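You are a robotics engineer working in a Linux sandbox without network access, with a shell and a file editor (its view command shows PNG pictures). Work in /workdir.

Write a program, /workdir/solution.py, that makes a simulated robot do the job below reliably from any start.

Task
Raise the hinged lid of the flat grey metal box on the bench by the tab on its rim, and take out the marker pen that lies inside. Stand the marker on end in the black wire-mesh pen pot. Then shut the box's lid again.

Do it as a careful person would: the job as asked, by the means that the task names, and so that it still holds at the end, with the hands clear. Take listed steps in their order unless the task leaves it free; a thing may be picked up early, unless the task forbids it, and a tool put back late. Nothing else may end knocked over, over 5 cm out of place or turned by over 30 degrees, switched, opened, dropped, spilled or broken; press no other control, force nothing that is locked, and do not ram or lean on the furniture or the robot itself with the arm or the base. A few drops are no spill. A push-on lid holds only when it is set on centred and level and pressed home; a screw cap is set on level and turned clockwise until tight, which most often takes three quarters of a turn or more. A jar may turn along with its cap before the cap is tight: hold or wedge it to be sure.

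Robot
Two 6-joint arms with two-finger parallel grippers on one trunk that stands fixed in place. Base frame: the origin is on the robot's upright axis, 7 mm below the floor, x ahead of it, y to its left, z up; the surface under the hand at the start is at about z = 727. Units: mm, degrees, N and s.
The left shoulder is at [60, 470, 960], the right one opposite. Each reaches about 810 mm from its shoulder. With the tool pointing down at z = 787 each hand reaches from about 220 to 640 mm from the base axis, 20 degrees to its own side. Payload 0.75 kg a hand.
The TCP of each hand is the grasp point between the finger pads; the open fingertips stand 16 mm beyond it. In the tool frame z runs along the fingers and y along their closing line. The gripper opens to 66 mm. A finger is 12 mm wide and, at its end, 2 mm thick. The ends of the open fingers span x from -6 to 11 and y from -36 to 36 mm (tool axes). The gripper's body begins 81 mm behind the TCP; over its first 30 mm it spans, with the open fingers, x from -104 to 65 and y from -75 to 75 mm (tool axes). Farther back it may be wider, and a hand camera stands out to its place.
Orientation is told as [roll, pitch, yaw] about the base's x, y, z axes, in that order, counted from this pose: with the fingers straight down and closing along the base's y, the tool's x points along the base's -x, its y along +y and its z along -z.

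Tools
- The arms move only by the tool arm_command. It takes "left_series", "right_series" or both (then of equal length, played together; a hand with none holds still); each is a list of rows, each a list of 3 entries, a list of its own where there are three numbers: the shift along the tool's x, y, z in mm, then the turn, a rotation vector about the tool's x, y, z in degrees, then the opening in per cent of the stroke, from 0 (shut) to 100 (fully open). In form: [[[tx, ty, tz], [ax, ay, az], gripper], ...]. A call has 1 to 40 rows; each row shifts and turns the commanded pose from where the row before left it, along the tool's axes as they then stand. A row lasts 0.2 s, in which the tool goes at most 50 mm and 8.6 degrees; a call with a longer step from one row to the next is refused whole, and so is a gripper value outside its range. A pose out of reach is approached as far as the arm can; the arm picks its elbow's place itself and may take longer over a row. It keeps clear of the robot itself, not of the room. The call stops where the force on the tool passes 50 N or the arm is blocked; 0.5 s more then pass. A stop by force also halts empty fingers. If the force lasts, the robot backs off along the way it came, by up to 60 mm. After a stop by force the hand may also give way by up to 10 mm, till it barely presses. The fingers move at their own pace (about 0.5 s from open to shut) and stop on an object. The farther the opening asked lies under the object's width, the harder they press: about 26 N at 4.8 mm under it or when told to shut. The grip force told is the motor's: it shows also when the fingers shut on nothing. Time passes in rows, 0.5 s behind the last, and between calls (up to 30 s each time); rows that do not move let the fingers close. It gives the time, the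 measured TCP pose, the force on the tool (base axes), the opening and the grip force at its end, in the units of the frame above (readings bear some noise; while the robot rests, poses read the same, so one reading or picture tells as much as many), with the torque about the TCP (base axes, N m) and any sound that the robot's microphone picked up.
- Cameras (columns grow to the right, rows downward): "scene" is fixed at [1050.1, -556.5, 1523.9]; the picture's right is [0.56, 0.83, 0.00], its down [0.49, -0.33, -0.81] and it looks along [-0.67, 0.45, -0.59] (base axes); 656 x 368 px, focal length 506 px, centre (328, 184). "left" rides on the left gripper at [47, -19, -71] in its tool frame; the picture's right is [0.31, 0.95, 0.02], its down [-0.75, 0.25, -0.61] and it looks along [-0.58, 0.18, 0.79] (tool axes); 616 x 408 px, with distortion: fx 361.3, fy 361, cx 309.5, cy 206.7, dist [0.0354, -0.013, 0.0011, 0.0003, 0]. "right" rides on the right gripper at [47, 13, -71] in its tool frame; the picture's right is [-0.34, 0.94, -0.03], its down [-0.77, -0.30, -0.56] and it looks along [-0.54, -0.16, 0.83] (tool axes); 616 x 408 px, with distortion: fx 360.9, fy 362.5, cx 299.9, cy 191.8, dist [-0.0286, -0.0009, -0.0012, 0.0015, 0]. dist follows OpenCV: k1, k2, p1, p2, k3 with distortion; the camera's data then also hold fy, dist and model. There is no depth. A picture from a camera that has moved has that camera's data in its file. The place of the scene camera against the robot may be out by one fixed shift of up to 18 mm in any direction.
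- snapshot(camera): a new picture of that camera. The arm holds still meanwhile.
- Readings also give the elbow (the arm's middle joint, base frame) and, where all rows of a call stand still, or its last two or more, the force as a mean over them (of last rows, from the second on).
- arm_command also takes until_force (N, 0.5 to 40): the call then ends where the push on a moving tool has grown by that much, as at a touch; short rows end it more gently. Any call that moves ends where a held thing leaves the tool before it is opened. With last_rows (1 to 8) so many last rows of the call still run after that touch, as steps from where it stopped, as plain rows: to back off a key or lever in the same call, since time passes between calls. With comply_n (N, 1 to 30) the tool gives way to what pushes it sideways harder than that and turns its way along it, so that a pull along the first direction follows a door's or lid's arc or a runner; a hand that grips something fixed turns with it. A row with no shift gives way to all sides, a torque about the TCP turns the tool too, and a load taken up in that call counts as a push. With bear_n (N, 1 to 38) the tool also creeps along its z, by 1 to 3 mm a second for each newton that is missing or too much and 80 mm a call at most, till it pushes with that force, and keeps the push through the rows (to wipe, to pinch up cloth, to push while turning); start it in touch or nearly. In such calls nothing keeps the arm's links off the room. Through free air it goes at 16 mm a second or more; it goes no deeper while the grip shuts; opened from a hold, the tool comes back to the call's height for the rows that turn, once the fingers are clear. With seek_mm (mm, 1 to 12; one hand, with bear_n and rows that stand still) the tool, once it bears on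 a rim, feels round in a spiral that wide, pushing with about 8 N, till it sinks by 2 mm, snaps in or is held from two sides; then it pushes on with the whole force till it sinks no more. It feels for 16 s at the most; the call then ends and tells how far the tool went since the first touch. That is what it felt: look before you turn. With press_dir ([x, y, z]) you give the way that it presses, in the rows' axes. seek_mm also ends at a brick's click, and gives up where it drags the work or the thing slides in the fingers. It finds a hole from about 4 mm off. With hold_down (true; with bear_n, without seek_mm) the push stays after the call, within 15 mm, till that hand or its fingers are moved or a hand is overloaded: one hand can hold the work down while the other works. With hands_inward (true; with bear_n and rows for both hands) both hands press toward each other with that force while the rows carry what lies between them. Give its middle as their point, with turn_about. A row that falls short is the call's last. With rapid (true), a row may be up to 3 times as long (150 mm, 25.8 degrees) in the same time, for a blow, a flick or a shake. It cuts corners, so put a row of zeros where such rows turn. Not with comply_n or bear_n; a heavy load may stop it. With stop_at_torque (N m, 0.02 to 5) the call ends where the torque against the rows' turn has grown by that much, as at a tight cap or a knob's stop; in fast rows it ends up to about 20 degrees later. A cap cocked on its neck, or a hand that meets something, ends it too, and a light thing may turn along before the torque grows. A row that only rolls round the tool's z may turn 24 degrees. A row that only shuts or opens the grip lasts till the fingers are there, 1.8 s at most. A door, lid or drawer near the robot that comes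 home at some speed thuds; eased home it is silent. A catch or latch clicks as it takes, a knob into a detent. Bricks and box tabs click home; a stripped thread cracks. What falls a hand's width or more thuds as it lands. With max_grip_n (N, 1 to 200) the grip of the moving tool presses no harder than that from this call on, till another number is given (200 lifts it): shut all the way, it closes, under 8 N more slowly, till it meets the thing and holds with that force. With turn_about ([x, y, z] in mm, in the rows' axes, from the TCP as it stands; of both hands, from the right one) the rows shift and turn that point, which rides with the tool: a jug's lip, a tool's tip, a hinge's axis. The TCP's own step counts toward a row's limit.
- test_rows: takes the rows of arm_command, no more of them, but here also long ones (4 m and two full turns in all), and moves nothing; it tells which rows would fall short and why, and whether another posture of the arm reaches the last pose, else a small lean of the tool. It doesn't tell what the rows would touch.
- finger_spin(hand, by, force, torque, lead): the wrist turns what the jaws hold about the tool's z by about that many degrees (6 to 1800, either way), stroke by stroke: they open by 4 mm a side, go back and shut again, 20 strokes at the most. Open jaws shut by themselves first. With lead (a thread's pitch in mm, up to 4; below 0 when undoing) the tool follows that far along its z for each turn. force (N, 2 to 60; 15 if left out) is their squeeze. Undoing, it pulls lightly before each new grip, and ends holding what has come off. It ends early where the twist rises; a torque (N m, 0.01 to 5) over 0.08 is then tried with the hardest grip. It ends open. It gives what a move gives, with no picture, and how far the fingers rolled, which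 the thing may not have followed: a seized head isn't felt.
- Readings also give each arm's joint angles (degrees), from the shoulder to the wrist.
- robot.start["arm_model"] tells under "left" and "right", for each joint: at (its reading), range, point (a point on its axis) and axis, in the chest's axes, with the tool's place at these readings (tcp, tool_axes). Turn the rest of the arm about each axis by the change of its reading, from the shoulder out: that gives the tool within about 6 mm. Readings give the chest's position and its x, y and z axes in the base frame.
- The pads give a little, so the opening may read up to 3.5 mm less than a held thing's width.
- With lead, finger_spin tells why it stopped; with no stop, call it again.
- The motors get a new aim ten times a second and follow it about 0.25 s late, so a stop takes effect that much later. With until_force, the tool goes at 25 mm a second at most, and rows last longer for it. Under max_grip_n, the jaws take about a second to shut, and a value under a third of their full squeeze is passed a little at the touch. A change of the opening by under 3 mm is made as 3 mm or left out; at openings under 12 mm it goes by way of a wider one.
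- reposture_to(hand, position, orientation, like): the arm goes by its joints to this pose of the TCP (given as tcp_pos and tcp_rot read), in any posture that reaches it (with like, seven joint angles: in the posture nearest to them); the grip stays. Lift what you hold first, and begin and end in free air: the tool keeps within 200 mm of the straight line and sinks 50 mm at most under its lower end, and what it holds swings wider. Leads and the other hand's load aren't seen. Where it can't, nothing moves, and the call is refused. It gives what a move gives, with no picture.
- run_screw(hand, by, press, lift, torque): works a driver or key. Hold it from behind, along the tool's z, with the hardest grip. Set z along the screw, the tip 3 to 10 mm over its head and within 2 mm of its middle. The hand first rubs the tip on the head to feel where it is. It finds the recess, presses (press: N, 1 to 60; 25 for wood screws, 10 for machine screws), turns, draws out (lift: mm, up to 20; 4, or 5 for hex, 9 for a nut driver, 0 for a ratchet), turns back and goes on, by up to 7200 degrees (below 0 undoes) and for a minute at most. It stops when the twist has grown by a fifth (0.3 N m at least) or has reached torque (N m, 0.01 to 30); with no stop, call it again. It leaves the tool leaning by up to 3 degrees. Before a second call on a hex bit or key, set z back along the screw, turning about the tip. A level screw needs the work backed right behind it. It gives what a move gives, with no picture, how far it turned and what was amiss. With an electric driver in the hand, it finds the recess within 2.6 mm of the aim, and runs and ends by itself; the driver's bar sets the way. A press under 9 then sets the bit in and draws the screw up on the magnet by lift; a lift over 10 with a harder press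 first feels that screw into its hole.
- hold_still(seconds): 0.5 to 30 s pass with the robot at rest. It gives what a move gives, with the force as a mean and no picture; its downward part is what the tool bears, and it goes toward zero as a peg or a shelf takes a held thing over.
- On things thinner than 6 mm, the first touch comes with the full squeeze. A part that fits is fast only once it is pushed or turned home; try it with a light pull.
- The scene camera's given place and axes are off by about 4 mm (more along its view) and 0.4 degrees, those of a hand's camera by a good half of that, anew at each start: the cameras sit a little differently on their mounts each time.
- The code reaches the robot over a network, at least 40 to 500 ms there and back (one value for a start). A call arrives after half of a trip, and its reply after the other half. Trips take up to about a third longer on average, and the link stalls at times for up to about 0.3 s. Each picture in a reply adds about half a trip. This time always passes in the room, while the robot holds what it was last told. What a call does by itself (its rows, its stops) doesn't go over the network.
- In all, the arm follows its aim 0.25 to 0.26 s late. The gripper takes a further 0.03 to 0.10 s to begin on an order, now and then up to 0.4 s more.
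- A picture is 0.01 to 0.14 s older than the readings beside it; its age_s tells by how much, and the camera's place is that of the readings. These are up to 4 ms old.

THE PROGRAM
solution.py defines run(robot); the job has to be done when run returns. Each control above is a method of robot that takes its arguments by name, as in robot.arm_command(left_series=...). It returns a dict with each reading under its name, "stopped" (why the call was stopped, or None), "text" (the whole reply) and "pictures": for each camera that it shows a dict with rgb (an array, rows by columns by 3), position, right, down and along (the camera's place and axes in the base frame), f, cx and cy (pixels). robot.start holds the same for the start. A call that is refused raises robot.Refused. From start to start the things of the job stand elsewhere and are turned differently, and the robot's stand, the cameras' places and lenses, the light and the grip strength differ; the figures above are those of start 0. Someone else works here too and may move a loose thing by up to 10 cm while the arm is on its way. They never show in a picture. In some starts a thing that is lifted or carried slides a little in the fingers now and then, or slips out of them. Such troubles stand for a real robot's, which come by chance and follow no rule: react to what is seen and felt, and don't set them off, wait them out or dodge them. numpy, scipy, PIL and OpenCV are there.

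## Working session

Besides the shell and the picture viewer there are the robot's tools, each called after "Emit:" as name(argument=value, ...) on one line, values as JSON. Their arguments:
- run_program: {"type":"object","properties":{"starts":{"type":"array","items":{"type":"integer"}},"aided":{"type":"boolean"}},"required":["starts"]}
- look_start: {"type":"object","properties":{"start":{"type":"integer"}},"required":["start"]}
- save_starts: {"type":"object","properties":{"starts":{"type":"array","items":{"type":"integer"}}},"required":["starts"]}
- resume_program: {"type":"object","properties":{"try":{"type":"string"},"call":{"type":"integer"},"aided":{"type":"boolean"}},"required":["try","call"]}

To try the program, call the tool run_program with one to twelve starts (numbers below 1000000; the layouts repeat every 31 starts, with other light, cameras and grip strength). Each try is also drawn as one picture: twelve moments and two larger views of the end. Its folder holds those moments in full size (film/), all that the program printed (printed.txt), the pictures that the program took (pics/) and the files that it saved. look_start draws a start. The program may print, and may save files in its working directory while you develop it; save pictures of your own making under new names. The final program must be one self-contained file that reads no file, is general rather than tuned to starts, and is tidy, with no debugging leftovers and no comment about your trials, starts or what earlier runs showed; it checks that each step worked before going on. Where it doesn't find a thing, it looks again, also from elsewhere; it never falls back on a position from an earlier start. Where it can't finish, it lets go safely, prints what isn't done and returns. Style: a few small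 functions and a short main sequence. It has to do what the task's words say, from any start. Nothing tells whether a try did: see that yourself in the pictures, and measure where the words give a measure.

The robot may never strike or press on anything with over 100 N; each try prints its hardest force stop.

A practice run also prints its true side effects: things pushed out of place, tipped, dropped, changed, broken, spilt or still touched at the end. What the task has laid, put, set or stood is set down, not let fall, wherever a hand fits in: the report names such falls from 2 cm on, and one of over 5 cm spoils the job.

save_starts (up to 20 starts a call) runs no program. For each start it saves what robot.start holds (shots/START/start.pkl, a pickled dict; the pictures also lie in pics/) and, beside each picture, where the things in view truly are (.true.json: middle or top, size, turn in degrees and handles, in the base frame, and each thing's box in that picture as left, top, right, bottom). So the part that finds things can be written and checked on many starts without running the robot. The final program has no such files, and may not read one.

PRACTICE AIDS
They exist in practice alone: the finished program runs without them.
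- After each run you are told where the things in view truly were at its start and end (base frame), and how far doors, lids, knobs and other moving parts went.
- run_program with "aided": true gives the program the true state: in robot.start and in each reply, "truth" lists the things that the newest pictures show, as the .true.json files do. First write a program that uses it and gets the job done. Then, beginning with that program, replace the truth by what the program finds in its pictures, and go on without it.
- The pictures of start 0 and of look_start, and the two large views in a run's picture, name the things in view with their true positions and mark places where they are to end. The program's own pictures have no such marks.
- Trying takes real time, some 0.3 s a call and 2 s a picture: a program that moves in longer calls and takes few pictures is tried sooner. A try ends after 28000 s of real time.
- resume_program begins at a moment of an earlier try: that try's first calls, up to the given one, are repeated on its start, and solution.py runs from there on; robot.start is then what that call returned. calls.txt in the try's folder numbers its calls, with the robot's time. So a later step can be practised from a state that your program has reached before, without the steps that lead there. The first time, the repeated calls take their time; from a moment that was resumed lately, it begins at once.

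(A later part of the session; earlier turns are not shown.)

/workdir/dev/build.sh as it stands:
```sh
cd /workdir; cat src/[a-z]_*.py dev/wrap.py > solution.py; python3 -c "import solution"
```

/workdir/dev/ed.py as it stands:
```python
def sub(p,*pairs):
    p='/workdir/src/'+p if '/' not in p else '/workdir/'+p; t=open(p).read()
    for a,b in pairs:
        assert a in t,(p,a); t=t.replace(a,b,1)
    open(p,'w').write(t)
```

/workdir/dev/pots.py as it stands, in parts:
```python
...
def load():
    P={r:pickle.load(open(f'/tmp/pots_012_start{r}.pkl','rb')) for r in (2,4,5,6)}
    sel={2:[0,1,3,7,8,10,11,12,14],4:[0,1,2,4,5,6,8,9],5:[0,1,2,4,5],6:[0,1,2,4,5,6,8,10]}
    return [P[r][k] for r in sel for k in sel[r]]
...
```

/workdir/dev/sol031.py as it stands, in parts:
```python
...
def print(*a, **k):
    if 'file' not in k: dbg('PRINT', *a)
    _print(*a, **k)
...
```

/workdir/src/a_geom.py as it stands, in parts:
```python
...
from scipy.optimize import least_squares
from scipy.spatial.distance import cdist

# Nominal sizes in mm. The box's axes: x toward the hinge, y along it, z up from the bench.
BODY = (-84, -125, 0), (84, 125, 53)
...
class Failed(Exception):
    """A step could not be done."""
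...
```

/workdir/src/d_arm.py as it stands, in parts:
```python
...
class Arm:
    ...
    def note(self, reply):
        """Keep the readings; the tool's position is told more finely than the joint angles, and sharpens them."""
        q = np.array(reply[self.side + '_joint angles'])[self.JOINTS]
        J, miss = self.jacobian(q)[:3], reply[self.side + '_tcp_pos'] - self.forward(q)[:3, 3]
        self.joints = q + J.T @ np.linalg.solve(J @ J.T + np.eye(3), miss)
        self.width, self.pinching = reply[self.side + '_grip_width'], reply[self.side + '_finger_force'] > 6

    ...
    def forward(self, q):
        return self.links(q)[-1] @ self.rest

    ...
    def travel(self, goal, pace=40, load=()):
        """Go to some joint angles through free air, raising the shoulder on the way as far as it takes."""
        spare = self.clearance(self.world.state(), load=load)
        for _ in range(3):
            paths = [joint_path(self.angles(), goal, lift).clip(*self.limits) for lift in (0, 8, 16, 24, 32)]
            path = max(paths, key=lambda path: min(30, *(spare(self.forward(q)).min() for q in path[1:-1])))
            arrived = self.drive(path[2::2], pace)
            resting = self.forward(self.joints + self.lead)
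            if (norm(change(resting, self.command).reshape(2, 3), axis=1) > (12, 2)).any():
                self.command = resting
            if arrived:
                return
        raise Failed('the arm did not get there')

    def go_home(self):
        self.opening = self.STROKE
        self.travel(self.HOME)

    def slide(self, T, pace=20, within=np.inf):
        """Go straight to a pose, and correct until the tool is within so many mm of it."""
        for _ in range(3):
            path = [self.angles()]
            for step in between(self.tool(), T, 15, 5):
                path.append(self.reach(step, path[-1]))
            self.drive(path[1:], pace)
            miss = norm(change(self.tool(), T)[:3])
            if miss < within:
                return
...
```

```bash
cd /workdir && ls -d runs/031* && for s in 131 134 136; do d=$(ls -d runs/031*$s* | head -1); echo == $d; grep -n -B3 -A3 "out of reach" $d/dbg.txt | cut -c1-330; done
```

```text
runs/031_start124
runs/031_start125
runs/031_start126
runs/031_start129
runs/031_start131
runs/031_start132
runs/031_start133
runs/031_start134
runs/031_start136
runs/031_start137
== runs/031_start131
80-59 150.0 right 7 p [325.3, -252.8, 872.4] q [5, 23, 138, -92, -73, 16] F [9, 3, -11] w 32.0 0.0
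81-60 152.2 right 7 p [324.4, -255.7, 959.9] q [5, 5, 137, -98, -75, 36] F [-2, 1, -9] w 32.0 0.0
82-61 157.8 left 25 p [344.5, 403.6, 1156.8] q [14, -22, 95, -1, 89, 13] F [11, -3, 7] w 65.7 0.0
83:62 162.5 right 40 p [510.7, -406.3, 936.6] q [8, 2, 128, -51, -1, 18] F [1, -4, -4] w 66.0 0.0 NOTE ["right hand out of reach, approached as far as the arm can: row 20 (row 20: the arm can't take that pose from this posture; short by 10.0 mm and 4.0 degrees)"] None
84-63 168.2 right 25 p [302.7, -321.8, 960.3] q [12, 0, 117, 29, 83, -26] F [-1, -1, -9] w 66.0 0.1
85-   T marker pen ([339.0, -215.0, 798.0], 102.0, 89, [135.0, 20.0, 18.0])
86-64 FIT 22 pot 0.58 ok (0.58/33 0.61/36) [330.4, -214.2]
== runs/031_start134
120-93 230.7 left 3 p [267.5, 18.0, 786.1] q [63, 33, 122, -11, -28, 85] F [-6, 8, 5] w 48.6 0.0
121-94 232.3 left 5 p [254.6, 15.2, 791.6] q [64, 31, 121, -22, -21, 100] F [0, 3, -10] w 48.6 0.1
122-95 234.2 left 6 p [245.2, 17.1, 860.0] q [67, 19, 125, -2, -18, 80] F [6, -11, -10] w 48.6 0.2
123:96 235.9 left 25 p [260.5, 18.1, 930.2] q [66, 9, 120, 10, -1, 66] F [-1, -1, -10] w 65.6 0.1 NOTE ["left hand out of reach, approached as far as the arm can: row 5 (row 5: the arm can't take that pose from this posture; short by 7.0 mm and 0.0 degrees)"] None
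124-97 241.5 left 25 p [243.4, 118.4, 1029.6] q [60, 0, 96, 6, 73, 17] F [0, 0, -8] w 65.6 0.0
125-   T cash box lid (-0.0, [475.0, 31.0, 783.0])
126-98 FIT 28 box 0.74 ok (0.74/52 0.74/52 0.51/20 0.54/24) [723.5] [379.2, 18.3, 4.2] [1.039] [0.0]
== runs/031_start136
78-CORR y+3z+7
79-   T marker pen ([319.0, -373.0, 799.0], 8.0, 88, [135.0, 20.0, 18.0])
80-58 FIT 21 pot 0.47 ok (0.47/20 0.48/20) [300.9, -370.2]
81:59 149.4 right 3 p [315.6, -361.0, 853.5] q [65, 20, 152, 91, -69, -10] F [2, -1, -1] w 31.8 0.0 NOTE ["right hand out of reach, approached as far as the arm can: row 1 (row 1: the arm can't take that pose from this posture; short by 0.0 mm and 3.0 degrees)"] None
82-60 151.4 right 7 p [286.8, -345.7, 870.4] q [75, 17, 151, 102, -73, -10] F [2, -4, -13] w 31.8 0.1
83-61 154.7 right 13 p [281.6, -352.7, 970.5] q [76, -10, 150, 110, -82, -36] F [2, 1, -10] w 31.8 0.1
84-62 162.3 left 35 p [354.4, 407.6, 1157.1] q [14, -21, 95, -3, 88, 14] F [12, -5, 8] w 65.9 0.1
85:63 166.5 right 37 p [412.2, -266.4, 934.5] q [31, -5, 138, 26, -3, 12] F [-11, -4, 1] w 65.8 0.0 NOTE ["right hand out of reach, approached as far as the arm can: row 18 (row 18: the arm can't take that pose from this posture; short by 3.0 mm and 3.0 degrees)"] None
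86:64 167.4 right 25 p [412.2, -272.8, 929.6] q [30, -5, 138, 19, -1, 19] F [-11, -5, 0] w 65.8 0.1 NOTE ["right hand out of reach, approached as far as the arm can: row 1 (row 1: the arm can't take that pose from this posture; short by 5.0 mm and 1.0 degrees)"] None
87:65 168.2 right 25 p [412.2, -275.0, 927.8] q [29, -5, 138, 17, 0, 21] F [-12, -5, -1] w 65.8 0.1 NOTE ["right hand out of reach, approached as far as the arm can: row 1 (row 1: the arm can't take that pose from this posture; short by 14.0 mm and 4.0 degrees)"] None
88-PRINT trying to stand the marker in the pot: the arm did not get there
89-66 171.4 left 13 p [356.6, 406.3, 1151.6] q [14, -20, 95, -4, 88, 15] F [-7, 3, -7] w 65.9 0.0
90-67 172.6 right 3 p [412.3, -274.9, 927.9] q [29, -5, 137, 17, 0, 21] F [-6, -4, 3] w 65.8 0.0
```

```bash
cd /workdir && grep -n "reposture" dev/*.py | grep -v "name in" | head -20; grep -l reposture runs/*/calls.txt | head; python3 - <<'E'
import pickle,numpy as np
log=pickle.load(open('runs/031_start136/log.pkl','rb'))
print(log[0][2]['arm_model']['right'])
for n in (63,64,65):
    print(log[n][2]['text'])
    print(np.round([r[0]+r[1] for r in log[n][1]['right_series']],1)[:22 if n==63 else 5])
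E
```

```text
dev/exp4.py:9:            r = robot.reposture_to(hand=arm.side, position=T[:3, 3].tolist(), orientation=Rotation.from_matrix(T[:3, :3] * [-1, 1, -1]).as_euler('xyz', degrees=True).tolist(), like=np.insert(q, 2, 0).tolist())
dev/filt.py:23:            a=A[cam]; q0=a.joints; a.note([r for k,kw,r in log[:n] if k in('start','arm_command','reposture_to')][-1]); w.loosen(cam+' joints',np.array(walk)*np.sqrt(norm(a.joints-q0)/100)*np.ones(6)); v=a.view()
dev/lead.py:9:        if name=='reposture_to':
dev/sol018.py:435:                self.reposture(there)
dev/sol018.py:439:    def reposture(self, goal):
dev/sol018.py:443:        self.call(self.robot.reposture_to, hand=self.side, position=self.command[:3, 3].tolist(),
runs/017_start30/calls.txt
runs/018_start10/calls.txt
runs/018_start11/calls.txt
runs/018_start12/calls.txt
runs/018_start7/calls.txt
runs/018_start8/calls.txt
runs/018_start9/calls.txt
{'at': [30.73, -3.34, 0.0, 85.92, -0.09, 98.06, 30.68], 'range': [[-175.0, 175.0], [-104.0, 70.0], [0.0, 0.0], [2.0, 178.0], [-175.0, 175.0], [-105.0, 126.0], [-175.0, 175.0]], 'point': [[60.0, -470.0, -48.1], [60.0, -470.0, 0.0], [60.0, -470.0, 0.0], [96.1, -448.6, 303.0], [266.5, -347.2, 328.8], [351.8, -296.6, 341.7], [350.9, -297.3, 237.0]], 'axis': [[0.0, 0.0, 1.0], [-0.5109, 0.8596, 0.0], [0.0, 0.0, 0.0], [-0.5109, 0.8596, 0.0], [0.8524, 0.5066, 0.1293], [-0.5107, 0.8597, -0.0016], [-0.0086, -0.007, -0.9999]], 'slides': [False, False, False, False, False, False, False], 'tcp': [350.1, -298.0, 142.0], 'tool_axes': [[-1.0, 0.0002, 0.0078], [0.0002, 1.0, -0.007], [-0.0078, -0.007, -0.9999]]}
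time_s: 166.5
left_tcp_pos: [354.4, 407.7, 1157.1]
left_tcp_rot: [-1.8, -19.0, 0.7]
left_ft_force: [12.3, -3.7, 8.3]
left_wrist_torque: [-0.21, -0.34, -0.01]
left_grip_width: 65.9
left_finger_force: 0.1
left_joint angles: [14.0, -20.9, 0.0, 94.6, -3.0, 87.5, 14.0]
left_elbow: [10.1, 482.1, 1261.0]
right_tcp_pos: [412.2, -266.4, 934.5]
right_tcp_rot: [36.1, -37.9, -21.1]
right_ft_force: [-10.8, -4.2, 0.6]
right_wrist_torque: [0.12, -0.26, -0.11]
right_grip_width: 65.8
right_finger_force: 0.0
right_joint angles: [30.7, -5.3, 0.0, 137.8, 26.5, -3.2, 11.8]
right_elbow: [87.0, -454.0, 1263.9]
right hand out of reach, approached as far as the arm can: row 18 (row 18: the arm can't take that pose from this posture; short by 3.0 mm and 3.0 degrees)
right joints allow a turn about the tool's z of: [160.0, -220.0]
chest position: [0.1, 0.1, 960.0]
chest axes: [[1.0, 0.0, 0.0], [0.0, 1.0, 0.0], [0.0, 0.0, 1.0]]
[[ 5.8 16.4  5.4 -4.2  0.1  2.5]
 [ 2.6 14.6  8.8 -2.8  2.1  1.1]
 [ 2.  13.6  9.2 -2.8  2.   0.6]
 [ 1.3 12.5  9.5 -2.8  2.   0.3]
 [ 0.7 11.3  9.6 -2.7  2.   0.2]
 [ 0.1  9.9  9.6 -2.7  2.  -0. ]
 [-0.4  8.5  9.5 -2.6  2.  -0.2]
 [-0.8  7.   9.2 -2.5  2.  -0.4]
 [-1.1  5.5  8.7 -2.4  2.  -0.5]
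 [-1.2  3.7  8.2 -2.2  2.1 -0.6]
 [-1.3  2.2  7.5 -2.1  2.2 -0.7]
 [-1.3  0.6  6.7 -1.9  2.3 -0.8]
 [ 0.2 -2.7  5.7 -1.2  2.8  1.3]
 [-0.5 -3.   4.7 -1.3  2.7  1.4]
 [-1.1 -3.2  3.7 -1.3  2.6  1.4]
 [-1.5 -3.4  2.5 -1.4  2.6  1.9]
 [-2.1 -3.2  1.4 -1.5  2.5  1.9]
 [-2.7 -3.   0.2 -1.7  2.4  1.9]
 [-2.5 -3.5 -1.1 -1.6  2.4  0.9]
 [-2.4 -3.8 -2.4 -1.6  2.4  0.9]
 [-2.2 -3.9 -3.6 -1.6  2.4  0.9]
 [ 0.  -6.7 -4.9 -0.9  2.9 -0.7]]
time_s: 167.4
left_tcp_pos: [354.4, 407.7, 1157.1]
left_tcp_rot: [-1.8, -19.0, 0.7]
left_ft_force: [12.3, -4.7, 8.3]
left_wrist_torque: [-0.19, -0.33, -0.05]
left_grip_width: 65.9
left_finger_force: 0.0
left_joint angles: [14.0, -20.9, 0.0, 94.6, -3.0, 87.5, 14.0]
left_elbow: [10.1, 482.1, 1261.0]
right_tcp_pos: [412.2, -272.8, 929.6]
right_tcp_rot: [34.8, -36.6, -20.6]
right_ft_force: [-10.6, -4.9, -0.2]
right_wrist_torque: [0.17, -0.28, -0.1]
right_grip_width: 65.8
right_finger_force: 0.1
right_joint angles: [29.5, -5.1, 0.0, 137.6, 18.9, -1.3, 19.1]
right_elbow: [87.9, -454.2, 1264.1]
right hand out of reach, approached as far as the arm can: row 1 (row 1: the arm can't take that pose from this posture; short by 5.0 mm and 1.0 degrees)
right joints allow a turn about the tool's z of: [200.0, -310.0]
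chest position: [0.1, 0.1, 960.0]
chest axes: [[1.0, 0.0, 0.0], [0.0, 1.0, 0.0], [0.0, 0.0, 1.0]]
[[  1.1 -14.1   1.6   2.1   2.8   1.6]
 [  1.  -13.7   1.1   2.    2.9   1.7]
 [  0.9 -13.4   0.6   1.9   2.9   1.4]
 [  0.9 -13.1  -0.    1.7   2.9   1.6]
 [  0.9 -13.   -0.6   1.6   3.    0.7]]
time_s: 168.2
left_tcp_pos: [354.4, 407.7, 1157.1]
left_tcp_rot: [-1.8, -19.0, 0.7]
left_ft_force: [11.7, -4.4, 8.1]
left_wrist_torque: [-0.22, -0.35, -0.04]
left_grip_width: 65.9
left_finger_force: 0.1
left_joint angles: [14.0, -20.9, 0.0, 94.6, -3.0, 87.5, 14.0]
left_elbow: [10.1, 482.1, 1261.0]
right_tcp_pos: [412.2, -275.0, 927.8]
right_tcp_rot: [34.2, -35.9, -20.3]
right_ft_force: [-11.6, -5.2, -0.7]
right_wrist_torque: [0.04, -0.33, 0.03]
right_grip_width: 65.8
right_finger_force: 0.1
right_joint angles: [29.0, -5.0, 0.0, 137.5, 16.8, -0.3, 21.0]
right_elbow: [89.1, -453.9, 1264.1]
right hand out of reach, approached as far as the arm can: row 1 (row 1: the arm can't take that pose from this posture; short by 14.0 mm and 4.0 degrees)
right joints allow a turn about the tool's z of: [220.0, -330.0]
chest position: [0.1, 0.1, 960.0]
chest axes: [[1.0, 0.0, 0.0], [0.0, 1.0, 0.0], [0.0, 0.0, 1.0]]
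[[  0.7 -15.5   1.3   2.5   2.7   1.6]
 [  0.7 -15.1   0.9   2.4   2.7   1.7]
 [  0.7 -14.7   0.5   2.3   2.8   1.6]
 [  0.8 -14.3   0.    2.1   2.8   1.7]
 [  0.9 -13.7  -0.5   1.9   2.9   0.8]]
```

```bash
cd /workdir && sed -n 415,470p dev/sol018.py; grep -n -B1 -A1 "^[0-9]* [0-9.]* \(left\|right\) 0 p" runs/018_start{7,8}/dbg.txt | cut -c1-260 | head -30
```

```text
        results = [least_squares(terms, np.clip(seed, *self.limits), bounds=self.limits, args=[seed],
                                 ftol=1e-4, max_nfev=60) for seed in seeds]
        best = min(results, key=lambda result: result.cost)
        return Plan(best.cost, best.x)

    def reach(self, T, seed, stiffness=3):
        """Joint angles for a pose. With little stiffness the hand turns aside where it would not be clear."""
        return self.plan(lambda now: change(now, T) * np.repeat([3, stiffness], 3), [seed]).angles

    def travel(self, goal, pace=40, load=()):
        """Go to some joint angles through free air, raising the shoulder on the way as far as it takes."""
        spare, start = self.clearance(self.world.state(), load=load), self.angles()
        share = np.linspace(0, 1, 25)[:, None]
        arch = np.minimum(1, 4 * np.minimum(share, 1 - share))
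        paths = [(start + share * (goal - start) + arch * [0, -lift, 0, 0, 0, 0]).clip(*self.limits)
                 for lift in (0, 8, 16, 24, 32)]
        path = max(paths, key=lambda path: min(30, *(spare(self.forward(q)).min() for q in path[1:-1])))
        for here, there in zip(path[::6], path[6::6]):
            wrist_straightens = here[4] * there[4] < 100
            if wrist_straightens:
                self.reposture(there)
            else:
                self.drive([there], pace)

    def reposture(self, goal):
        q = goal - self.error(goal, self.world.state())
        self.command = self.forward(q)
        orientation = Rotation.from_matrix(self.command[:3, :3] * (-1, 1, -1)).as_euler('xyz', degrees=True)
        self.call(self.robot.reposture_to, hand=self.side, position=self.command[:3, 3].tolist(),
                  orientation=orientation.tolist(), like=np.insert(q, 2, 0).tolist())

    def slide(self, T, pace=20, within=np.inf):
        """Go straight to a pose, and correct until the tool is within so many mm of it."""
        for _ in range(3):
            path = [self.angles()]
            for step in between(self.tool(), T):
                path.append(self.reach(step, path[-1]))
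            self.drive(path[1:], pace)
            if norm(change(self.tool(), T)[:3]) < within:
                return

    def drive(self, path, pace):
        """Go through joint angles at pace mm a row, leading each joint by its play against friction."""
        s, q, rows = self.world.state(), self.joints, []
        J = self.jacobian(q)
        lead = np.linalg.solve(J.T @ J + 0.01 * np.eye(6), J.T @ change(self.forward(q), self.command))
        lead = lead.clip(*(play(q) + np.outer([-1, 1], [0.2, 0.8, 0.5, 0.3, 0.3, 0.3])))
        for goal in path:
            goal = goal - self.error(goal, s)
            speeds = np.array([self.jacobian(p) @ (goal - q) for p in (q, goal)]).reshape(2, 2, 3)
            count = int(max(np.abs(goal - q).max() / 6, (norm(speeds, axis=2) / [pace, 6]).max())) + 1
            for step in [(goal - q) / count] * count:
                q = q + step
                lead = (lead + 4 * step).clip(np.minimum(play(q)[0], lead), np.maximum(play(q)[1], lead))
                rows += self.rows_to(self.forward(q + lead))
        self.send(rows + self.rows_to(self.command))
runs/018_start7/dbg.txt-26-21 34.0 left 6 p [325.1, 26.8, 928.4] q [59, 13, 115, -1, 2, 48] F [1, -3, 6] w 42.0 0.1
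runs/018_start7/dbg.txt:27:22 35.3 left 0 p [318.8, 16.6, 917.3] q [61, 17, 122, 4, -24, 59] F [3, -4, 7] w 42.0 0.0
runs/018_start7/dbg.txt-28-23 37.1 left 6 p [286.5, 35.9, 848.7] q [63, 30, 131, 2, -54, 77] F [3, -4, 6] w 42.0 0.0
--
runs/018_start7/dbg.txt-197-173 284.3 right 7 p [416.0, -137.5, 1080.0] q [43, -6, 113, 6, 13, 62] F [10, 10, 2] w 16.8 21.7
runs/018_start7/dbg.txt:198:174 285.5 right 0 p [373.2, -190.7, 1059.4] q [42, -18, 135, 0, -7, 33] F [9, 8, 0] w 16.8 20.9
runs/018_start7/dbg.txt-199-175 287.5 right 7 p [318.1, -242.9, 959.7] q [41, -18, 158, -2, -28, -1] F [-1, 2, 8] w 16.8 21.1
--
runs/018_start7/dbg.txt-221-194 316.8 left 4 p [355.4, 398.8, 1144.2] q [16, -19, 95, -3, 88, 14] F [11, -3, 8] w 65.6 0.1
runs/018_start7/dbg.txt:222:195 318.2 right 0 p [338.7, -302.8, 893.8] q [31, -13, 151, -1, 1, -1] F [-9, -5, 0] w 31.8 0.0
runs/018_start7/dbg.txt:223:196 319.5 right 0 p [332.7, -333.7, 876.9] q [23, -8, 140, 12, 29, -14] F [-10, -3, -1] w 31.8 0.0
runs/018_start7/dbg.txt-224-197 321.3 right 6 p [314.6, -340.5, 895.8] q [14, -3, 129, 22, 58, -25] F [-11, -1, -1] w 65.8 0.1
--
runs/018_start7/dbg.txt-273-240 384.6 left 7 p [312.7, 12.8, 924.3] q [62, 16, 121, 7, -22, 63] F [-2, 2, -10] w 65.6 0.1
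runs/018_start7/dbg.txt:274:241 386.0 left 0 p [319.4, 27.5, 925.1] q [59, 13, 112, 8, 10, 50] F [-2, 0, -10] w 65.6 0.1
runs/018_start7/dbg.txt-275-242 388.0 left 7 p [307.2, 61.1, 996.0] q [56, 5, 102, 10, 42, 36] F [-2, 1, -9] w 65.6 0.1
--
runs/018_start8/dbg.txt-25-20 32.1 left 7 p [362.8, 142.4, 941.7] q [48, 3, 116, -3, 27, 19] F [10, -12, -2] w 42.9 0.0
runs/018_start8/dbg.txt:26:21 33.4 left 0 p [387.4, 124.5, 910.9] q [46, 9, 124, -12, -1, 40] F [2, -3, 6] w 42.9 0.1
runs/018_start8/dbg.txt:27:22 34.7 left 0 p [372.9, 109.2, 895.9] q [45, 15, 131, -20, -30, 62] F [1, -5, 6] w 42.9 0.0
runs/018_start8/dbg.txt-28-23 36.7 left 7 p [312.7, 116.0, 831.0] q [44, 29, 139, -28, -60, 83] F [3, -6, 6] w 42.9 0.0
```

```bash
cd /workdir/dev && python3 - <<'E'
from ed import sub
sub('a_geom.py',("from scipy.spatial.distance import cdist\n","from scipy.spatial.distance import cdist\nfrom scipy.spatial.transform import Rotation\n"))
sub('d_arm.py',("""            if arrived:
                return
        raise Failed('the arm did not get there')
""","""            if arrived:
                return
            if abs(self.joints[4]) < 8:
                self.bend_wrist(np.copysign(12, goal[4]))
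        raise Failed('the arm did not get there')

    def bend_wrist(self, angle):
        \"\"\"Bend the wrist by a move of the joints, since rows can stall where it is straight.\"\"\"
        q = np.r_[self.joints[:4], angle, self.joints[5]]
        T = self.forward(q)
        orientation = Rotation.from_matrix(T[:3, :3] * (-1, 1, -1)).as_euler('xyz', degrees=True)
        with suppress(self.robot.Refused):
            reply = self.robot.reposture_to(hand=self.side, position=T[:3, 3].tolist(),
                                            orientation=orientation.tolist(), like=np.insert(q, 2, 0).tolist())
            self.note(reply)
            self.command = self.forward(self.joints) if reply['stopped'] else T
"""))
E
sh build.sh; echo ok
```

```text
ok
```

Emit:
run_program(starts=[136,131,134,139,140,141,142,143], aided=true)

```text
start 136: the program ran to its end; ended at 294 s after 116 calls; force stops 0; side effects: none; picture: runs/032_start136/film.png
truly, at the start (base frame, mm): cash box lid middle [409.0, -26.0, 807.0], turned to -0.0 degrees (shut 0.0, open 105.0); pen pot middle [318.0, -370.0, 777.0], turned 120.0 degrees; orange carrying handle middle [432.0, -436.0, 798.0], turned to -0.0 degrees (shut 0.0, open 95.0); craft case lid middle [422.0, -432.0, 787.0], turned to -0.0 degrees (shut 0.0, open 112.0); orange clasp middle [371.0, -411.0, 771.0], turned to -0.0 degrees (shut 0.0, open 80.0); cash box middle [413.0, -25.0, 756.0], turned -81.0 degrees; craft case middle [421.0, -431.0, 754.0], turned -112.0 degrees; beige film offcut middle [518.0, -384.0, 728.0], its own corners [[510.0, -370.0, 728.0], [512.0, -400.0, 728.0], [526.0, -399.0, 728.0], [523.0, -369.0, 728.0]], 100% lying open; card trimming middle [530.0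, -360.0, 729.0], turned 63.0 degrees; card trimming middle [550.0, -350.0, 730.0], turned 28.0 degrees; pink film offcut middle [519.0, -416.0, 728.0], its own corners [[513.0, -408.0, 728.0], [515.0, -425.0, 728.0], [525.0, -424.0, 728.0], [524.0, -407.0, 728.0]], 100% lying open; cream film offcut middle [523.0, -438.0, 733.0], its own corners [[537.0, -440.0, 730.0], [517.0, -427.0, 733.0], [516.0, -432.0, 740.0], [535.0, -443.0, 738.0]], 86% lying open; card trimming middle [543.0, -387.0, 729.0], turned -22.0 degrees; card trimming middle [533.0, -421.0, 730.0], turned -26.0 degrees; card trimming middle [557.0, -373.0, 730.0], turned -54.0 degrees; green film offcut middle [558.0, -381.0, 728.0], its own corners [[541.0, -361.0, 729.0], [548.0, -403.0, 728.0], [574.0, -401.0, 730.0], [568.0, -357.0, 728.0]], 100% lying open
truly, at the end (base frame, mm): cash box lid middle [409.0, -26.0, 807.0], turned to -0.0 degrees (shut 0.0, open 105.0); marker pen middle [318.0, -368.0, 799.0], turned -71.0 degrees; pen pot top [318.0, -370.0, 732.0], turned 120.0 degrees; orange carrying handle middle [432.0, -436.0, 798.0], turned to -0.0 degrees (shut 0.0, open 95.0); craft case lid middle [422.0, -432.0, 787.0], turned to -0.0 degrees (shut 0.0, open 112.0); orange clasp middle [371.0, -411.0, 771.0], turned to -0.0 degrees (shut 0.0, open 80.0); pen pot middle [318.0, -370.0, 777.0], turned 120.0 degrees; craft case middle [421.0, -431.0, 754.0], turned -112.0 degrees
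truly, parts that move: cash box lid turns from 0 (shut) to 105 (open) degrees: -0 at the start, -0 to 105 on the way, -0 at the end; orange carrying handle turns from 0 (shut) to 95 (open) degrees: -0 at the start, -0 to -0 on the way, -0 at the end; craft case lid turns from 0 (shut) to 112 (open) degrees: -0 at the start, -0 to -0 on the way, -0 at the end; orange clasp turns from 0 (shut) to 80 (open) degrees: -0 at the start, -0 to -0 on the way, -0 at the end
trying to stand the marker in the pot: the marker is not in the fingers

start 131: the program ran to its end; ended at 287 s after 111 calls; force stops 0; side effects: none; picture: runs/032_start131/film.png
truly, at the start (base frame, mm): cash box lid middle [420.0, 18.0, 801.0], turned to -0.0 degrees (shut 0.0, open 105.0); pen pot top [333.0, -219.0, 731.0], turned -107.0 degrees; cash box middle [424.0, 18.0, 753.0], turned -91.0 degrees; pen pot middle [333.0, -219.0, 776.0], turned -107.0 degrees; orange carrying handle middle [402.0, -403.0, 797.0], turned to -0.0 degrees (shut 0.0, open 95.0); orange clasp middle [347.0, -367.0, 770.0], turned to -0.0 degrees (shut 0.0, open 80.0); craft case lid middle [393.0, -398.0, 786.0], turned to -0.0 degrees (shut 0.0, open 112.0); craft case middle [391.0, -397.0, 753.0], turned -124.0 degrees; card trimming middle [529.0, -311.0, 729.0], turned 61.0 degrees; beige film offcut middle [516.0, -334.0, 727.0], its own corners [[508.0, -320.0, 727.0], [509.0, -349.0, 727.0], [523.0, -349.0, 727.0], [522.0, -319.0, 727.0]], 100% lying open; card trimming middle [549.0, -301.0, 729.0], turned 25.0 degrees; pink film offcut middle [516.0, -366.0, 727.0], its own corners [[510.0, -358.0, 727.0], [511.0, -375.0, 727.0], [522.0, -374.0, 727.0], [521.0, -358.0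, 727.0]], 100% lying open; card trimming middle [541.0, -337.0, 729.0], turned -25.0 degrees; cream film offcut middle [519.0, -388.0, 732.0], its own corners [[532.0, -390.0, 729.0], [513.0, -377.0, 732.0], [512.0, -382.0, 739.0], [530.0, -394.0, 737.0]], 86% lying open; card trimming middle [556.0, -325.0, 729.0], turned -57.0 degrees; green film offcut middle [556.0, -333.0, 728.0], its own corners [[540.0, -312.0, 728.0], [545.0, -355.0, 727.0], [571.0, -353.0, 729.0], [567.0, -309.0, 727.0]], 100% lying open
truly, at the end (base frame, mm): cash box lid middle [420.0, 18.0, 801.0], turned to -0.0 degrees (shut 0.0, open 105.0); marker pen middle [336.0, -220.0, 798.0], turned -22.0 degrees; pen pot top [333.0, -219.0, 731.0], turned -107.0 degrees; orange carrying handle middle [402.0, -403.0, 797.0], turned to -0.0 degrees (shut 0.0, open 95.0); craft case lid middle [393.0, -398.0, 786.0], turned to -0.0 degrees (shut 0.0, open 112.0); orange clasp middle [347.0, -367.0, 770.0], turned to -0.0 degrees (shut 0.0, open 80.0); craft case middle [391.0, -397.0, 753.0], turned -124.0 degrees; pen pot middle [333.0, -219.0, 776.0], turned -107.0 degrees; cream film offcut middle [519.0, -388.0, 732.0], its own corners [[532.0, -390.0, 729.0], [513.0, -377.0, 732.0], [512.0, -382.0, 739.0], [530.0, -394.0, 737.0]], 86% lying open
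truly, parts that move: cash box lid turns from 0 (shut) to 105 (open) degrees: -0 at the start, -0 to 105 on the way, -0 at the end; orange carrying handle turns from 0 (shut) to 95 (open) degrees: -0 at the start, -0 to -0 on the way, -0 at the end; orange clasp turns from 0 (shut) to 80 (open) degrees: -0 at the start, -0 to -0 on the way, -0 at the end; craft case lid turns from 0 (shut) to 112 (open) degrees: -0 at the start, -0 to -0 on the way, -0 at the end
trying to stand the marker in the pot: the marker has moved

start 134: the program ran to its end; ended at 248 s after 97 calls; force stops 0; side effects: none; picture: runs/032_start134/film.png
truly, at the start (base frame, mm): cash box lid middle [382.0, 25.0, 804.0], turned to -0.0 degrees (shut 0.0, open 105.0); cash box middle [386.0, 25.0, 755.0], turned -86.0 degrees; pen pot middle [252.0, -333.0, 776.0], turned 60.0 degrees; orange carrying handle middle [401.0, -424.0, 797.0], turned to -0.0 degrees (shut 0.0, open 95.0); craft case lid middle [396.0, -433.0, 786.0], turned to -0.0 degrees (shut 0.0, open 112.0); card trimming middle [529.0, -317.0, 729.0], turned 67.0 degrees; craft case middle [395.0, -435.0, 753.0], turned -30.0 degrees; beige film offcut middle [518.0, -342.0, 727.0], its own corners [[510.0, -329.0, 727.0], [514.0, -358.0, 727.0], [527.0, -356.0, 727.0], [523.0, -327.0, 727.0]], 100% lying open; card trimming middle [548.0, -306.0, 729.0], turned 31.0 degrees; orange clasp middle [368.0, -481.0, 770.0], turned to -0.0 degrees (shut 0.0, open 80.0)
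truly, at the end (base frame, mm): cash box lid middle [382.0, 24.0, 804.0], turned to -0.0 degrees (shut 0.0, open 105.0); marker pen middle [246.0, -333.0, 799.0], turned -46.0 degrees; orange carrying handle middle [401.0, -424.0, 797.0], turned to -0.0 degrees (shut 0.0, open 95.0); craft case lid middle [396.0, -433.0, 786.0], turned to -0.0 degrees (shut 0.0, open 112.0); orange clasp middle [368.0, -481.0, 770.0], turned to -0.0 degrees (shut 0.0, open 80.0); pen pot middle [252.0, -333.0, 776.0], turned 60.0 degrees; craft case middle [395.0, -435.0, 753.0], turned -30.0 degrees
truly, parts that move: cash box lid turns from 0 (shut) to 105 (open) degrees: -0 at the start, -0 to 105 on the way, -0 at the end; orange carrying handle turns from 0 (shut) to 95 (open) degrees: -0 at the start, -0 to -0 on the way, -0 at the end; craft case lid turns from 0 (shut) to 112 (open) degrees: -0 at the start, -0 to -0 on the way, -0 at the end; orange clasp turns from 0 (shut) to 80 (open) degrees: -0 at the start, -0 to -0 on the way, -0 at the end

start 139: the program ran to its end; ended at 266 s after 101 calls; force stops 0; side effects: none; picture: runs/032_start139/film.png
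truly, at the start (base frame, mm): cash box lid middle [418.0, 71.0, 792.0], turned to -0.0 degrees (shut 0.0, open 105.0); pen pot top [305.0, -288.0, 723.0], turned 135.0 degrees; cash box middle [421.0, 71.0, 745.0], turned -94.0 degrees; pen pot middle [305.0, -288.0, 768.0], turned 135.0 degrees; orange clasp middle [390.0, -367.0, 762.0], turned to -0.0 degrees (shut 0.0, open 80.0); orange carrying handle middle [456.0, -370.0, 790.0], turned to -0.0 degrees (shut 0.0, open 95.0); craft case lid middle [445.0, -370.0, 778.0], turned to -0.0 degrees (shut 0.0, open 112.0)
truly, at the end (base frame, mm): cash box lid middle [418.0, 71.0, 792.0], turned to -0.0 degrees (shut 0.0, open 105.0); marker pen middle [299.0, -307.0, 790.0], turned -119.0 degrees; pen pot top [305.0, -288.0, 723.0], turned 135.0 degrees; orange carrying handle middle [456.0, -370.0, 790.0], turned to -0.0 degrees (shut 0.0, open 95.0); craft case lid middle [445.0, -370.0, 778.0], turned to -0.0 degrees (shut 0.0, open 112.0); orange clasp middle [390.0, -367.0, 762.0], turned to -0.0 degrees (shut 0.0, open 80.0); pen pot middle [305.0, -288.0, 768.0], turned 135.0 degrees; craft case middle [444.0, -370.0, 745.0], turned -93.0 degrees
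truly, parts that move: cash box lid turns from 0 (shut) to 105 (open) degrees: -0 at the start, -0 to 105 on the way, -0 at the end; orange clasp turns from 0 (shut) to 80 (open) degrees: -0 at the start, -0 to -0 on the way, -0 at the end; orange carrying handle turns from 0 (shut) to 95 (open) degrees: -0 at the start, -0 to -0 on the way, -0 at the end; craft case lid turns from 0 (shut) to 112 (open) degrees: -0 at the start, -0 to -0 on the way, -0 at the end

start 140: the program ran to its end; ended at 346 s after 113 calls; force stops 0; side effects: none; picture: runs/032_start140/film.png
truly, at the start (base frame, mm): cash box lid middle [423.0, -5.0, 788.0], turned to -0.0 degrees (shut 0.0, open 105.0); pen pot top [275.0, -313.0, 718.0], turned -147.0 degrees; pen pot middle [275.0, -313.0, 763.0], turned -147.0 degrees; cash box middle [427.0, -6.0, 740.0], turned -103.0 degrees; orange carrying handle middle [451.0, -426.0, 785.0], turned to -0.0 degrees (shut 0.0, open 95.0); craft case lid middle [441.0, -430.0, 773.0], turned to -0.0 degrees (shut 0.0, open 112.0); orange clasp middle [388.0, -446.0, 758.0], turned to -0.0 degrees (shut 0.0, open 80.0); craft case middle [440.0, -430.0, 740.0], turned -73.0 degrees
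truly, at the end (base frame, mm): cash box lid middle [430.0, -12.0, 788.0], turned to -0.0 degrees (shut 0.0, open 105.0); marker pen middle [277.0, -296.0, 785.0], turned 104.0 degrees; pen pot top [275.0, -313.0, 718.0], turned -147.0 degrees; orange carrying handle middle [451.0, -426.0, 785.0], turned to -0.0 degrees (shut 0.0, open 95.0); craft case lid middle [441.0, -430.0, 773.0], turned to -0.0 degrees (shut 0.0, open 112.0); orange clasp middle [388.0, -446.0, 758.0], turned to -0.0 degrees (shut 0.0, open 80.0); pen pot middle [275.0, -313.0, 763.0], turned -147.0 degrees; craft case middle [440.0, -430.0, 740.0], turned -73.0 degrees
truly, parts that move: cash box lid turns from 0 (shut) to 105 (open) degrees: -0 at the start, -0 to 105 on the way, -0 at the end; orange carrying handle turns from 0 (shut) to 95 (open) degrees: -0 at the start, -0 to -0 on the way, -0 at the end; craft case lid turns from 0 (shut) to 112 (open) degrees: -0 at the start, -0 to -0 on the way, -0 at the end; orange clasp turns from 0 (shut) to 80 (open) degrees: -0 at the start, -0 to -0 on the way, -0 at the end
trying to stand the marker in the pot: the marker has moved

start 141: the program ran to its end; ended at 342 s after 124 calls; force stops 0; side effects: none; picture: runs/032_start141/film.png
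truly, at the start (base frame, mm): cash box lid middle [354.0, 27.0, 783.0], turned to -0.0 degrees (shut 0.0, open 105.0); pen pot top [304.0, -280.0, 715.0], turned -134.0 degrees; cash box middle [357.0, 27.0, 737.0], turned -89.0 degrees; pen pot middle [304.0, -280.0, 760.0], turned -134.0 degrees; orange carrying handle middle [423.0, -409.0, 782.0], turned to -0.0 degrees (shut 0.0, open 95.0); craft case lid middle [414.0, -413.0, 770.0], turned to -0.0 degrees (shut 0.0, open 112.0); orange clasp middle [362.0, -435.0, 755.0], turned to -0.0 degrees (shut 0.0, open 80.0); craft case middle [412.0, -414.0, 737.0], turned -67.0 degrees; coral blossom sprig middle [651.0, -56.0, 750.0], turned -15.0 degrees; card trimming middle [517.0, -316.0, 713.0], turned 67.0 degrees; white blossom sprig middle [677.0, 17.0, 749.0], turned 53.0 degrees; beige film offcut middle [506.0, -341.0, 711.0], its own corners [[497.0, -327.0, 711.0], [501.0, -356.0, 711.0], [514.0, -354.0, 711.0], [510.0, -325.0, 711.0]], 100% lying open; card trimming middle [535.0, -304.0, 714.0], turned 32.0 degrees; cream flower tub middle [684.0, -14.0, 756.0], turned -70.0 degrees; torn carton flap middle [628.0, 259.0, 713.0], turned -75.0 degrees; piece of cardboard middle [685.0, 175.0, 713.0], turned -89.0 degrees
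truly, at the end (base frame, mm): cash box lid middle [354.0, 18.0, 783.0], turned to -0.0 degrees (shut 0.0, open 105.0); marker pen middle [312.0, -278.0, 783.0], turned 169.0 degrees; orange carrying handle middle [423.0, -409.0, 782.0], turned to -0.0 degrees (shut 0.0, open 95.0); craft case lid middle [414.0, -413.0, 770.0], turned to -0.0 degrees (shut 0.0, open 112.0); orange clasp middle [362.0, -435.0, 755.0], turned to -0.0 degrees (shut 0.0, open 80.0); pen pot middle [304.0, -280.0, 760.0], turned -134.0 degrees; craft case middle [412.0, -414.0, 737.0], turned -67.0 degrees
truly, parts that move: cash box lid turns from 0 (shut) to 105 (open) degrees: -0 at the start, -0 to 105 on the way, -0 at the end; orange carrying handle turns from 0 (shut) to 95 (open) degrees: -0 at the start, -0 to -0 on the way, -0 at the end; craft case lid turns from 0 (shut) to 112 (open) degrees: -0 at the start, -0 to -0 on the way, -0 at the end; orange clasp turns from 0 (shut) to 80 (open) degrees: -0 at the start, -0 to -0 on the way, -0 at the end
trying to stand the marker in the pot: the marker is not in the fingers

start 142: the program ran to its end; ended at 230 s after 95 calls; force stops 0; side effects: none; picture: runs/032_start142/film.png
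truly, at the start (base frame, mm): cash box lid middle [453.0, 41.0, 804.0], turned to -0.0 degrees (shut 0.0, open 105.0); pen pot top [346.0, -248.0, 730.0], turned 148.0 degrees; pen pot middle [346.0, -248.0, 775.0], turned 148.0 degrees; cash box middle [457.0, 42.0, 754.0], turned -78.0 degrees; orange clasp middle [415.0, -381.0, 769.0], turned to -0.0 degrees (shut 0.0, open 80.0); orange carrying handle middle [470.0, -417.0, 796.0], turned to -0.0 degrees (shut 0.0, open 95.0); craft case lid middle [461.0, -412.0, 785.0], turned to -0.0 degrees (shut 0.0, open 112.0)
truly, at the end (base frame, mm): cash box lid middle [459.0, 42.0, 804.0], turned to -0.0 degrees (shut 0.0, open 105.0); marker pen middle [343.0, -269.0, 798.0], turned 148.0 degrees; pen pot top [351.0, -251.0, 730.0], turned 150.0 degrees; orange carrying handle middle [470.0, -417.0, 796.0], turned to -0.0 degrees (shut 0.0, open 95.0); craft case lid middle [461.0, -412.0, 785.0], turned to -0.0 degrees (shut 0.0, open 112.0); orange clasp middle [415.0, -381.0, 769.0], turned to -0.0 degrees (shut 0.0, open 80.0); pen pot middle [351.0, -251.0, 775.0], turned 150.0 degrees; craft case middle [459.0, -410.0, 752.0], turned -123.0 degrees
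truly, parts that move: cash box lid turns from 0 (shut) to 105 (open) degrees: -0 at the start, -0 to 105 on the way, -0 at the end; orange clasp turns from 0 (shut) to 80 (open) degrees: -0 at the start, -0 to -0 on the way, -0 at the end; orange carrying handle turns from 0 (shut) to 95 (open) degrees: -0 at the start, -0 to -0 on the way, -0 at the end; craft case lid turns from 0 (shut) to 112 (open) degrees: -0 at the start, -0 to -0 on the way, -0 at the end

start 143: the program ran to its end; ended at 244 s after 95 calls; force stops 0; side effects: none; picture: runs/032_start143/film.png
truly, at the start (base frame, mm): cash box lid middle [400.0, 38.0, 798.0], turned to -0.0 degrees (shut 0.0, open 105.0); pen pot top [271.0, -273.0, 725.0], turned 93.0 degrees; pen pot middle [271.0, -273.0, 770.0], turned 93.0 degrees; orange carrying handle middle [402.0, -423.0, 791.0], turned to -0.0 degrees (shut 0.0, open 95.0); craft case lid middle [392.0, -423.0, 780.0], turned to -0.0 degrees (shut 0.0, open 112.0); orange clasp middle [336.0, -424.0, 764.0], turned to -0.0 degrees (shut 0.0, open 80.0); card trimming middle [511.0, -318.0, 723.0], turned 61.0 degrees; beige film offcut middle [497.0, -341.0, 721.0], its own corners [[490.0, -327.0, 721.0], [491.0, -356.0, 721.0], [504.0, -356.0, 721.0], [503.0, -326.0, 721.0]], 100% lying open; card trimming middle [530.0, -308.0, 723.0], turned 26.0 degrees; cash box middle [404.0, 37.0, 748.0], turned -101.0 degrees; craft case middle [390.0, -423.0, 747.0], turned -90.0 degrees; card trimming middle [523.0, -344.0, 723.0], turned -25.0 degrees; pink film offcut middle [498.0, -373.0, 721.0], its own corners [[492.0, -365.0, 721.0], [493.0, -382.0, 721.0], [504.0, -381.0, 721.0], [503.0, -365.0, 721.0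]], 100% lying open; card trimming middle [537.0, -332.0, 723.0], turned -56.0 degrees; green film offcut middle [537.0, -339.0, 722.0], its own corners [[521.0, -319.0, 722.0], [527.0, -361.0, 721.0], [553.0, -360.0, 724.0], [548.0, -316.0, 721.0]], 100% lying open; card trimming middle [526.0, -358.0, 724.0], turned -23.0 degrees
truly, at the end (base frame, mm): cash box lid middle [403.0, 35.0, 798.0], turned to -0.0 degrees (shut 0.0, open 105.0); marker pen middle [271.0, -270.0, 793.0], turned -2.0 degrees; pen pot top [271.0, -273.0, 725.0], turned 93.0 degrees; orange carrying handle middle [402.0, -423.0, 791.0], turned to -0.0 degrees (shut 0.0, open 95.0); craft case lid middle [392.0, -423.0, 780.0], turned to -0.0 degrees (shut 0.0, open 112.0); pen pot middle [271.0, -273.0, 770.0], turned 93.0 degrees; craft case middle [390.0, -423.0, 747.0], turned -90.0 degrees; cream film offcut middle [501.0, -395.0, 726.0], its own corners [[514.0, -397.0, 724.0], [495.0, -384.0, 726.0], [494.0, -389.0, 733.0], [512.0, -401.0, 731.0]], 86% lying open
truly, parts that move: cash box lid turns from 0 (shut) to 105 (open) degrees: -0 at the start, -0 to 105 on the way, -0 at the end; orange carrying handle turns from 0 (shut) to 95 (open) degrees: -0 at the start, -0 to -0 on the way, -0 at the end; craft case lid turns from 0 (shut) to 112 (open) degrees: -0 at the start, -0 to -0 on the way, -0 at the end; orange clasp turns from 0 (shut) to 80 (open) degrees: -0 at the start, -0 to -0 on the way, -0 at the end
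```

```bash
cd /workdir && sh dev/brief.sh '032*' | cut -c1-1100; grep -c reposture runs/032*/calls.txt
```

```text
== 032_start131
B(-0,510,17) P[333,-219,776] b79 p79 b66 b86 b78 b79 B(39.4,510,17) M[424,18,740],-91,0 b65 c-0.9 r0-5 B(105,510,17) b72 p69 b76 #13L81 c_r70$0 b82 #15L72 M[469,55,741],-86,54 c#16:0.3 b91 #18L12 
   the marker has moved
  p67 b75 #21L79 c_r70$14 b72 #23L75 c#24:1.3 cy+1z-1 cy+0z-2 M[341,-220,913],-61,89 p54 p62 #27H75 #28H52 cy-1z+1 M[332,-216,802],123,94 p61 M[336,-220,798],-22,90 p58 #31S60 b65 b65 b75 cbite+4.3 B(40.6,510,17) b59 c-5.2 r1-6 B(-0,510,17) b82
== 032_start134
B(-0,475,31) P[252,-333,776] b82 p72 b77 b78 b78 b72 B(40.7,475,31) M[386,25,740],-86,0 b71 c-0.6 r0-6 B(105,475,31) b76 p63 b63 #13L81 c_r70$1 b77 #15L73 c#16:1.2 cy-0z-0 cy-0z+1 M[247,-335,909],-35,85 p60 M[247,-335,909],-36,85 p74 #19H.00 #20H68 cy+2z+5 M[246,-332,799],64,90 p53 M[246,-333,799],-46,90 p59 #23S49 b73 b73 b75 cbite+0.8 B(38.4,475,31) b67 c+2.4 r-1-5 B(-0,476,31) b74
== 032_start136
B(-0,504,-10) P[318,-370,777] b92 p72 b68 b75 b71 b76 B(39.1,504,-10) M[413,-25,741],-81,0 b62 c-0.1 r1-6 B(105,504,-10) b71 p61 b67 #13L84 c_r70$1 b56 #15L75 c#16:1.3 cy+3z-1 cy+2z+1 <47 right row 6 (right hand): the held thing left the tool; the commanded pose i> 
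   the marker is not in the fingers
  M[420,-27,742],-79,54 p62 b73 #19L82 c_r60$-0 b55 #21L71 c#22:1.2 cy+2z+0 cy+1z+1 M[321,-372,922],166,95 p59 p68 #25H57 #26H73 cy-1z+2 M[316,-372,799],-110,87 p53 M[318,-368,799],-71,90 p56 #29S74 b68 b61 b69 cbite+2.7 B(38,504,-10) b58 c-4.0 r0-4 B(-0,504,-10) b74
== 032_start139
B(-0,505,65) P[305,-288,768] b80 p78 b78 b82 b75 b85 B(42,505,65) M[421,71,732],-94,0 b67 c+0.5 r-1-6 B(105,505,65) b78 p67 b63 #13L72 c_r70$1 b86 #15L67 c#16:0.9 cy-1z-2 cy+3z+4 M[312,-303,903],165,89 p61 M[312,-303,903],164,89 p74 #19H88 #20H84 cy-4z+12 M[308,-290,791],98,89 p58 M[299,-307,790],-119,104 p63 #23S48 b76 b73 b79 cbite-0.1 B(37.9,505,65) b69 c+3.1 r1-6 B(-0,505,65) b83
== 032_start140
B(-0,509,-25) P[275,-313,763] b81 p76 b76 b91 b84 b78 B(37.2,516,-29) M[433,-9,727],-103,0 b70 c-0.6 r2-12 B(105,516,-29) b73 p60 b74 #13L86 c_r60$1 b96 #15L72 M[388,-50,727],-110,0 c#16:0.3 b96 #18L31 
   the marker has moved
  p63 b72 #21L83 c_r80$12 b94 #23L66 c#24:1.2 cy+0z+1 cy+1z+4 B(105,515,-31) M[279,-305,897],73,78 p58 p71 #27H86 #28H71 cy-3z+1 M[284,-307,790],79,82 p56 M[277,-296,785],104,74 p57 #31S88 b70 b65 b75 cbite+3.7 B(39.9,516,-32) b73 c-2.5 r1-5 B(-0,516,-32) b78
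== 032_start141
B(-0,440,29) P[304,-280,760] b86 p85 b81 b82 b76 b73 B(40,441,27) M[358,24,724],-88,0 b65 c-0.3 r-1-8 B(105,441,27) b73 p62 b62 #13L83 c_r70$1 b72 #15L79 M[350,-5,724],-89,0 c#16:0.4 b82 #18L82 c#19:1.5 cy-1z-2 cy+3z+1 <52 right row 12 (right hand): the held thing left the tool; the commanded pose > 
   the marker is not in the fingers
  M[357,-12,725],-88,54 p63 b64 #22L55 c_r70$1 b80 #24L66 c#25:1.3 cy+2z+1 cy+1z+0 M[305,-278,900],69,87 p59 M[305,-278,900],68,87 p71 #28H85 #29H59 cy-5z+2 M[312,-278,783],92,90 p57 M[312,-278,783],169,90 p56 #32S73 b73 b73 b78 cbite+2.0 B(37.1,442,27) b62 c+0.2 r-1-5 B(-0,441,23) b74
== 032_start142
B(-0,546,60) P[346,-248,775] b84 p76 b79 b81 b79 b80 B(39.7,548,60) M[459,41,739],-78,0 b64 c+0.5 r-1-9 B(105,548,60) b79 p67 b65 #13L85 c_r60$1 b24! #15L65 M[480,-8,739],-79,162 c#16:1.1 cy+2z+3 cy+3z+10 B(105,551,63) M[339,-269,961],58,91 p60 p67 #19H26 #20H54 cy-0z+6 M[343,-267,833],91,92 P[349,-246,775] p60 M[343,-269,798],148,90 P[351,-251,775] p58 #23S59 b79 b81 b85 cbite+0.5 B(37.6,551,63) b68 c+1.0 r0-6 B(-0,551,63) b70
== 032_start143
B(-0,492,20) P[271,-273,770] b76 p85 b74 b82 b74 b76 B(39.9,492,20) M[404,37,734],-101,0 b67 c+4.3 r0-6 B(105,493,19) M[405,37,734],-101,0 b65 p66 b73 #13L80 c_r70$1 b71 #15L74 c#16:1.3 cy-1z-6 cy+1z+1 M[268,-281,908],5,86 p60 p68 #19H49 #20H75 cy+2z-1 M[270,-271,794],-127,90 p48 M[271,-270,793],-2,90 p61 #23S72 b71 b69 b74 cbite+1.9 B(39.8,494,18) b66 c-0.9 r1-5 B(-0,494,17) b76
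runs/032_start131/calls.txt:0
runs/032_start134/calls.txt:0
runs/032_start136/calls.txt:0
runs/032_start139/calls.txt:0
runs/032_start140/calls.txt:0
runs/032_start141/calls.txt:0
runs/032_start142/calls.txt:0
runs/032_start143/calls.txt:0
```

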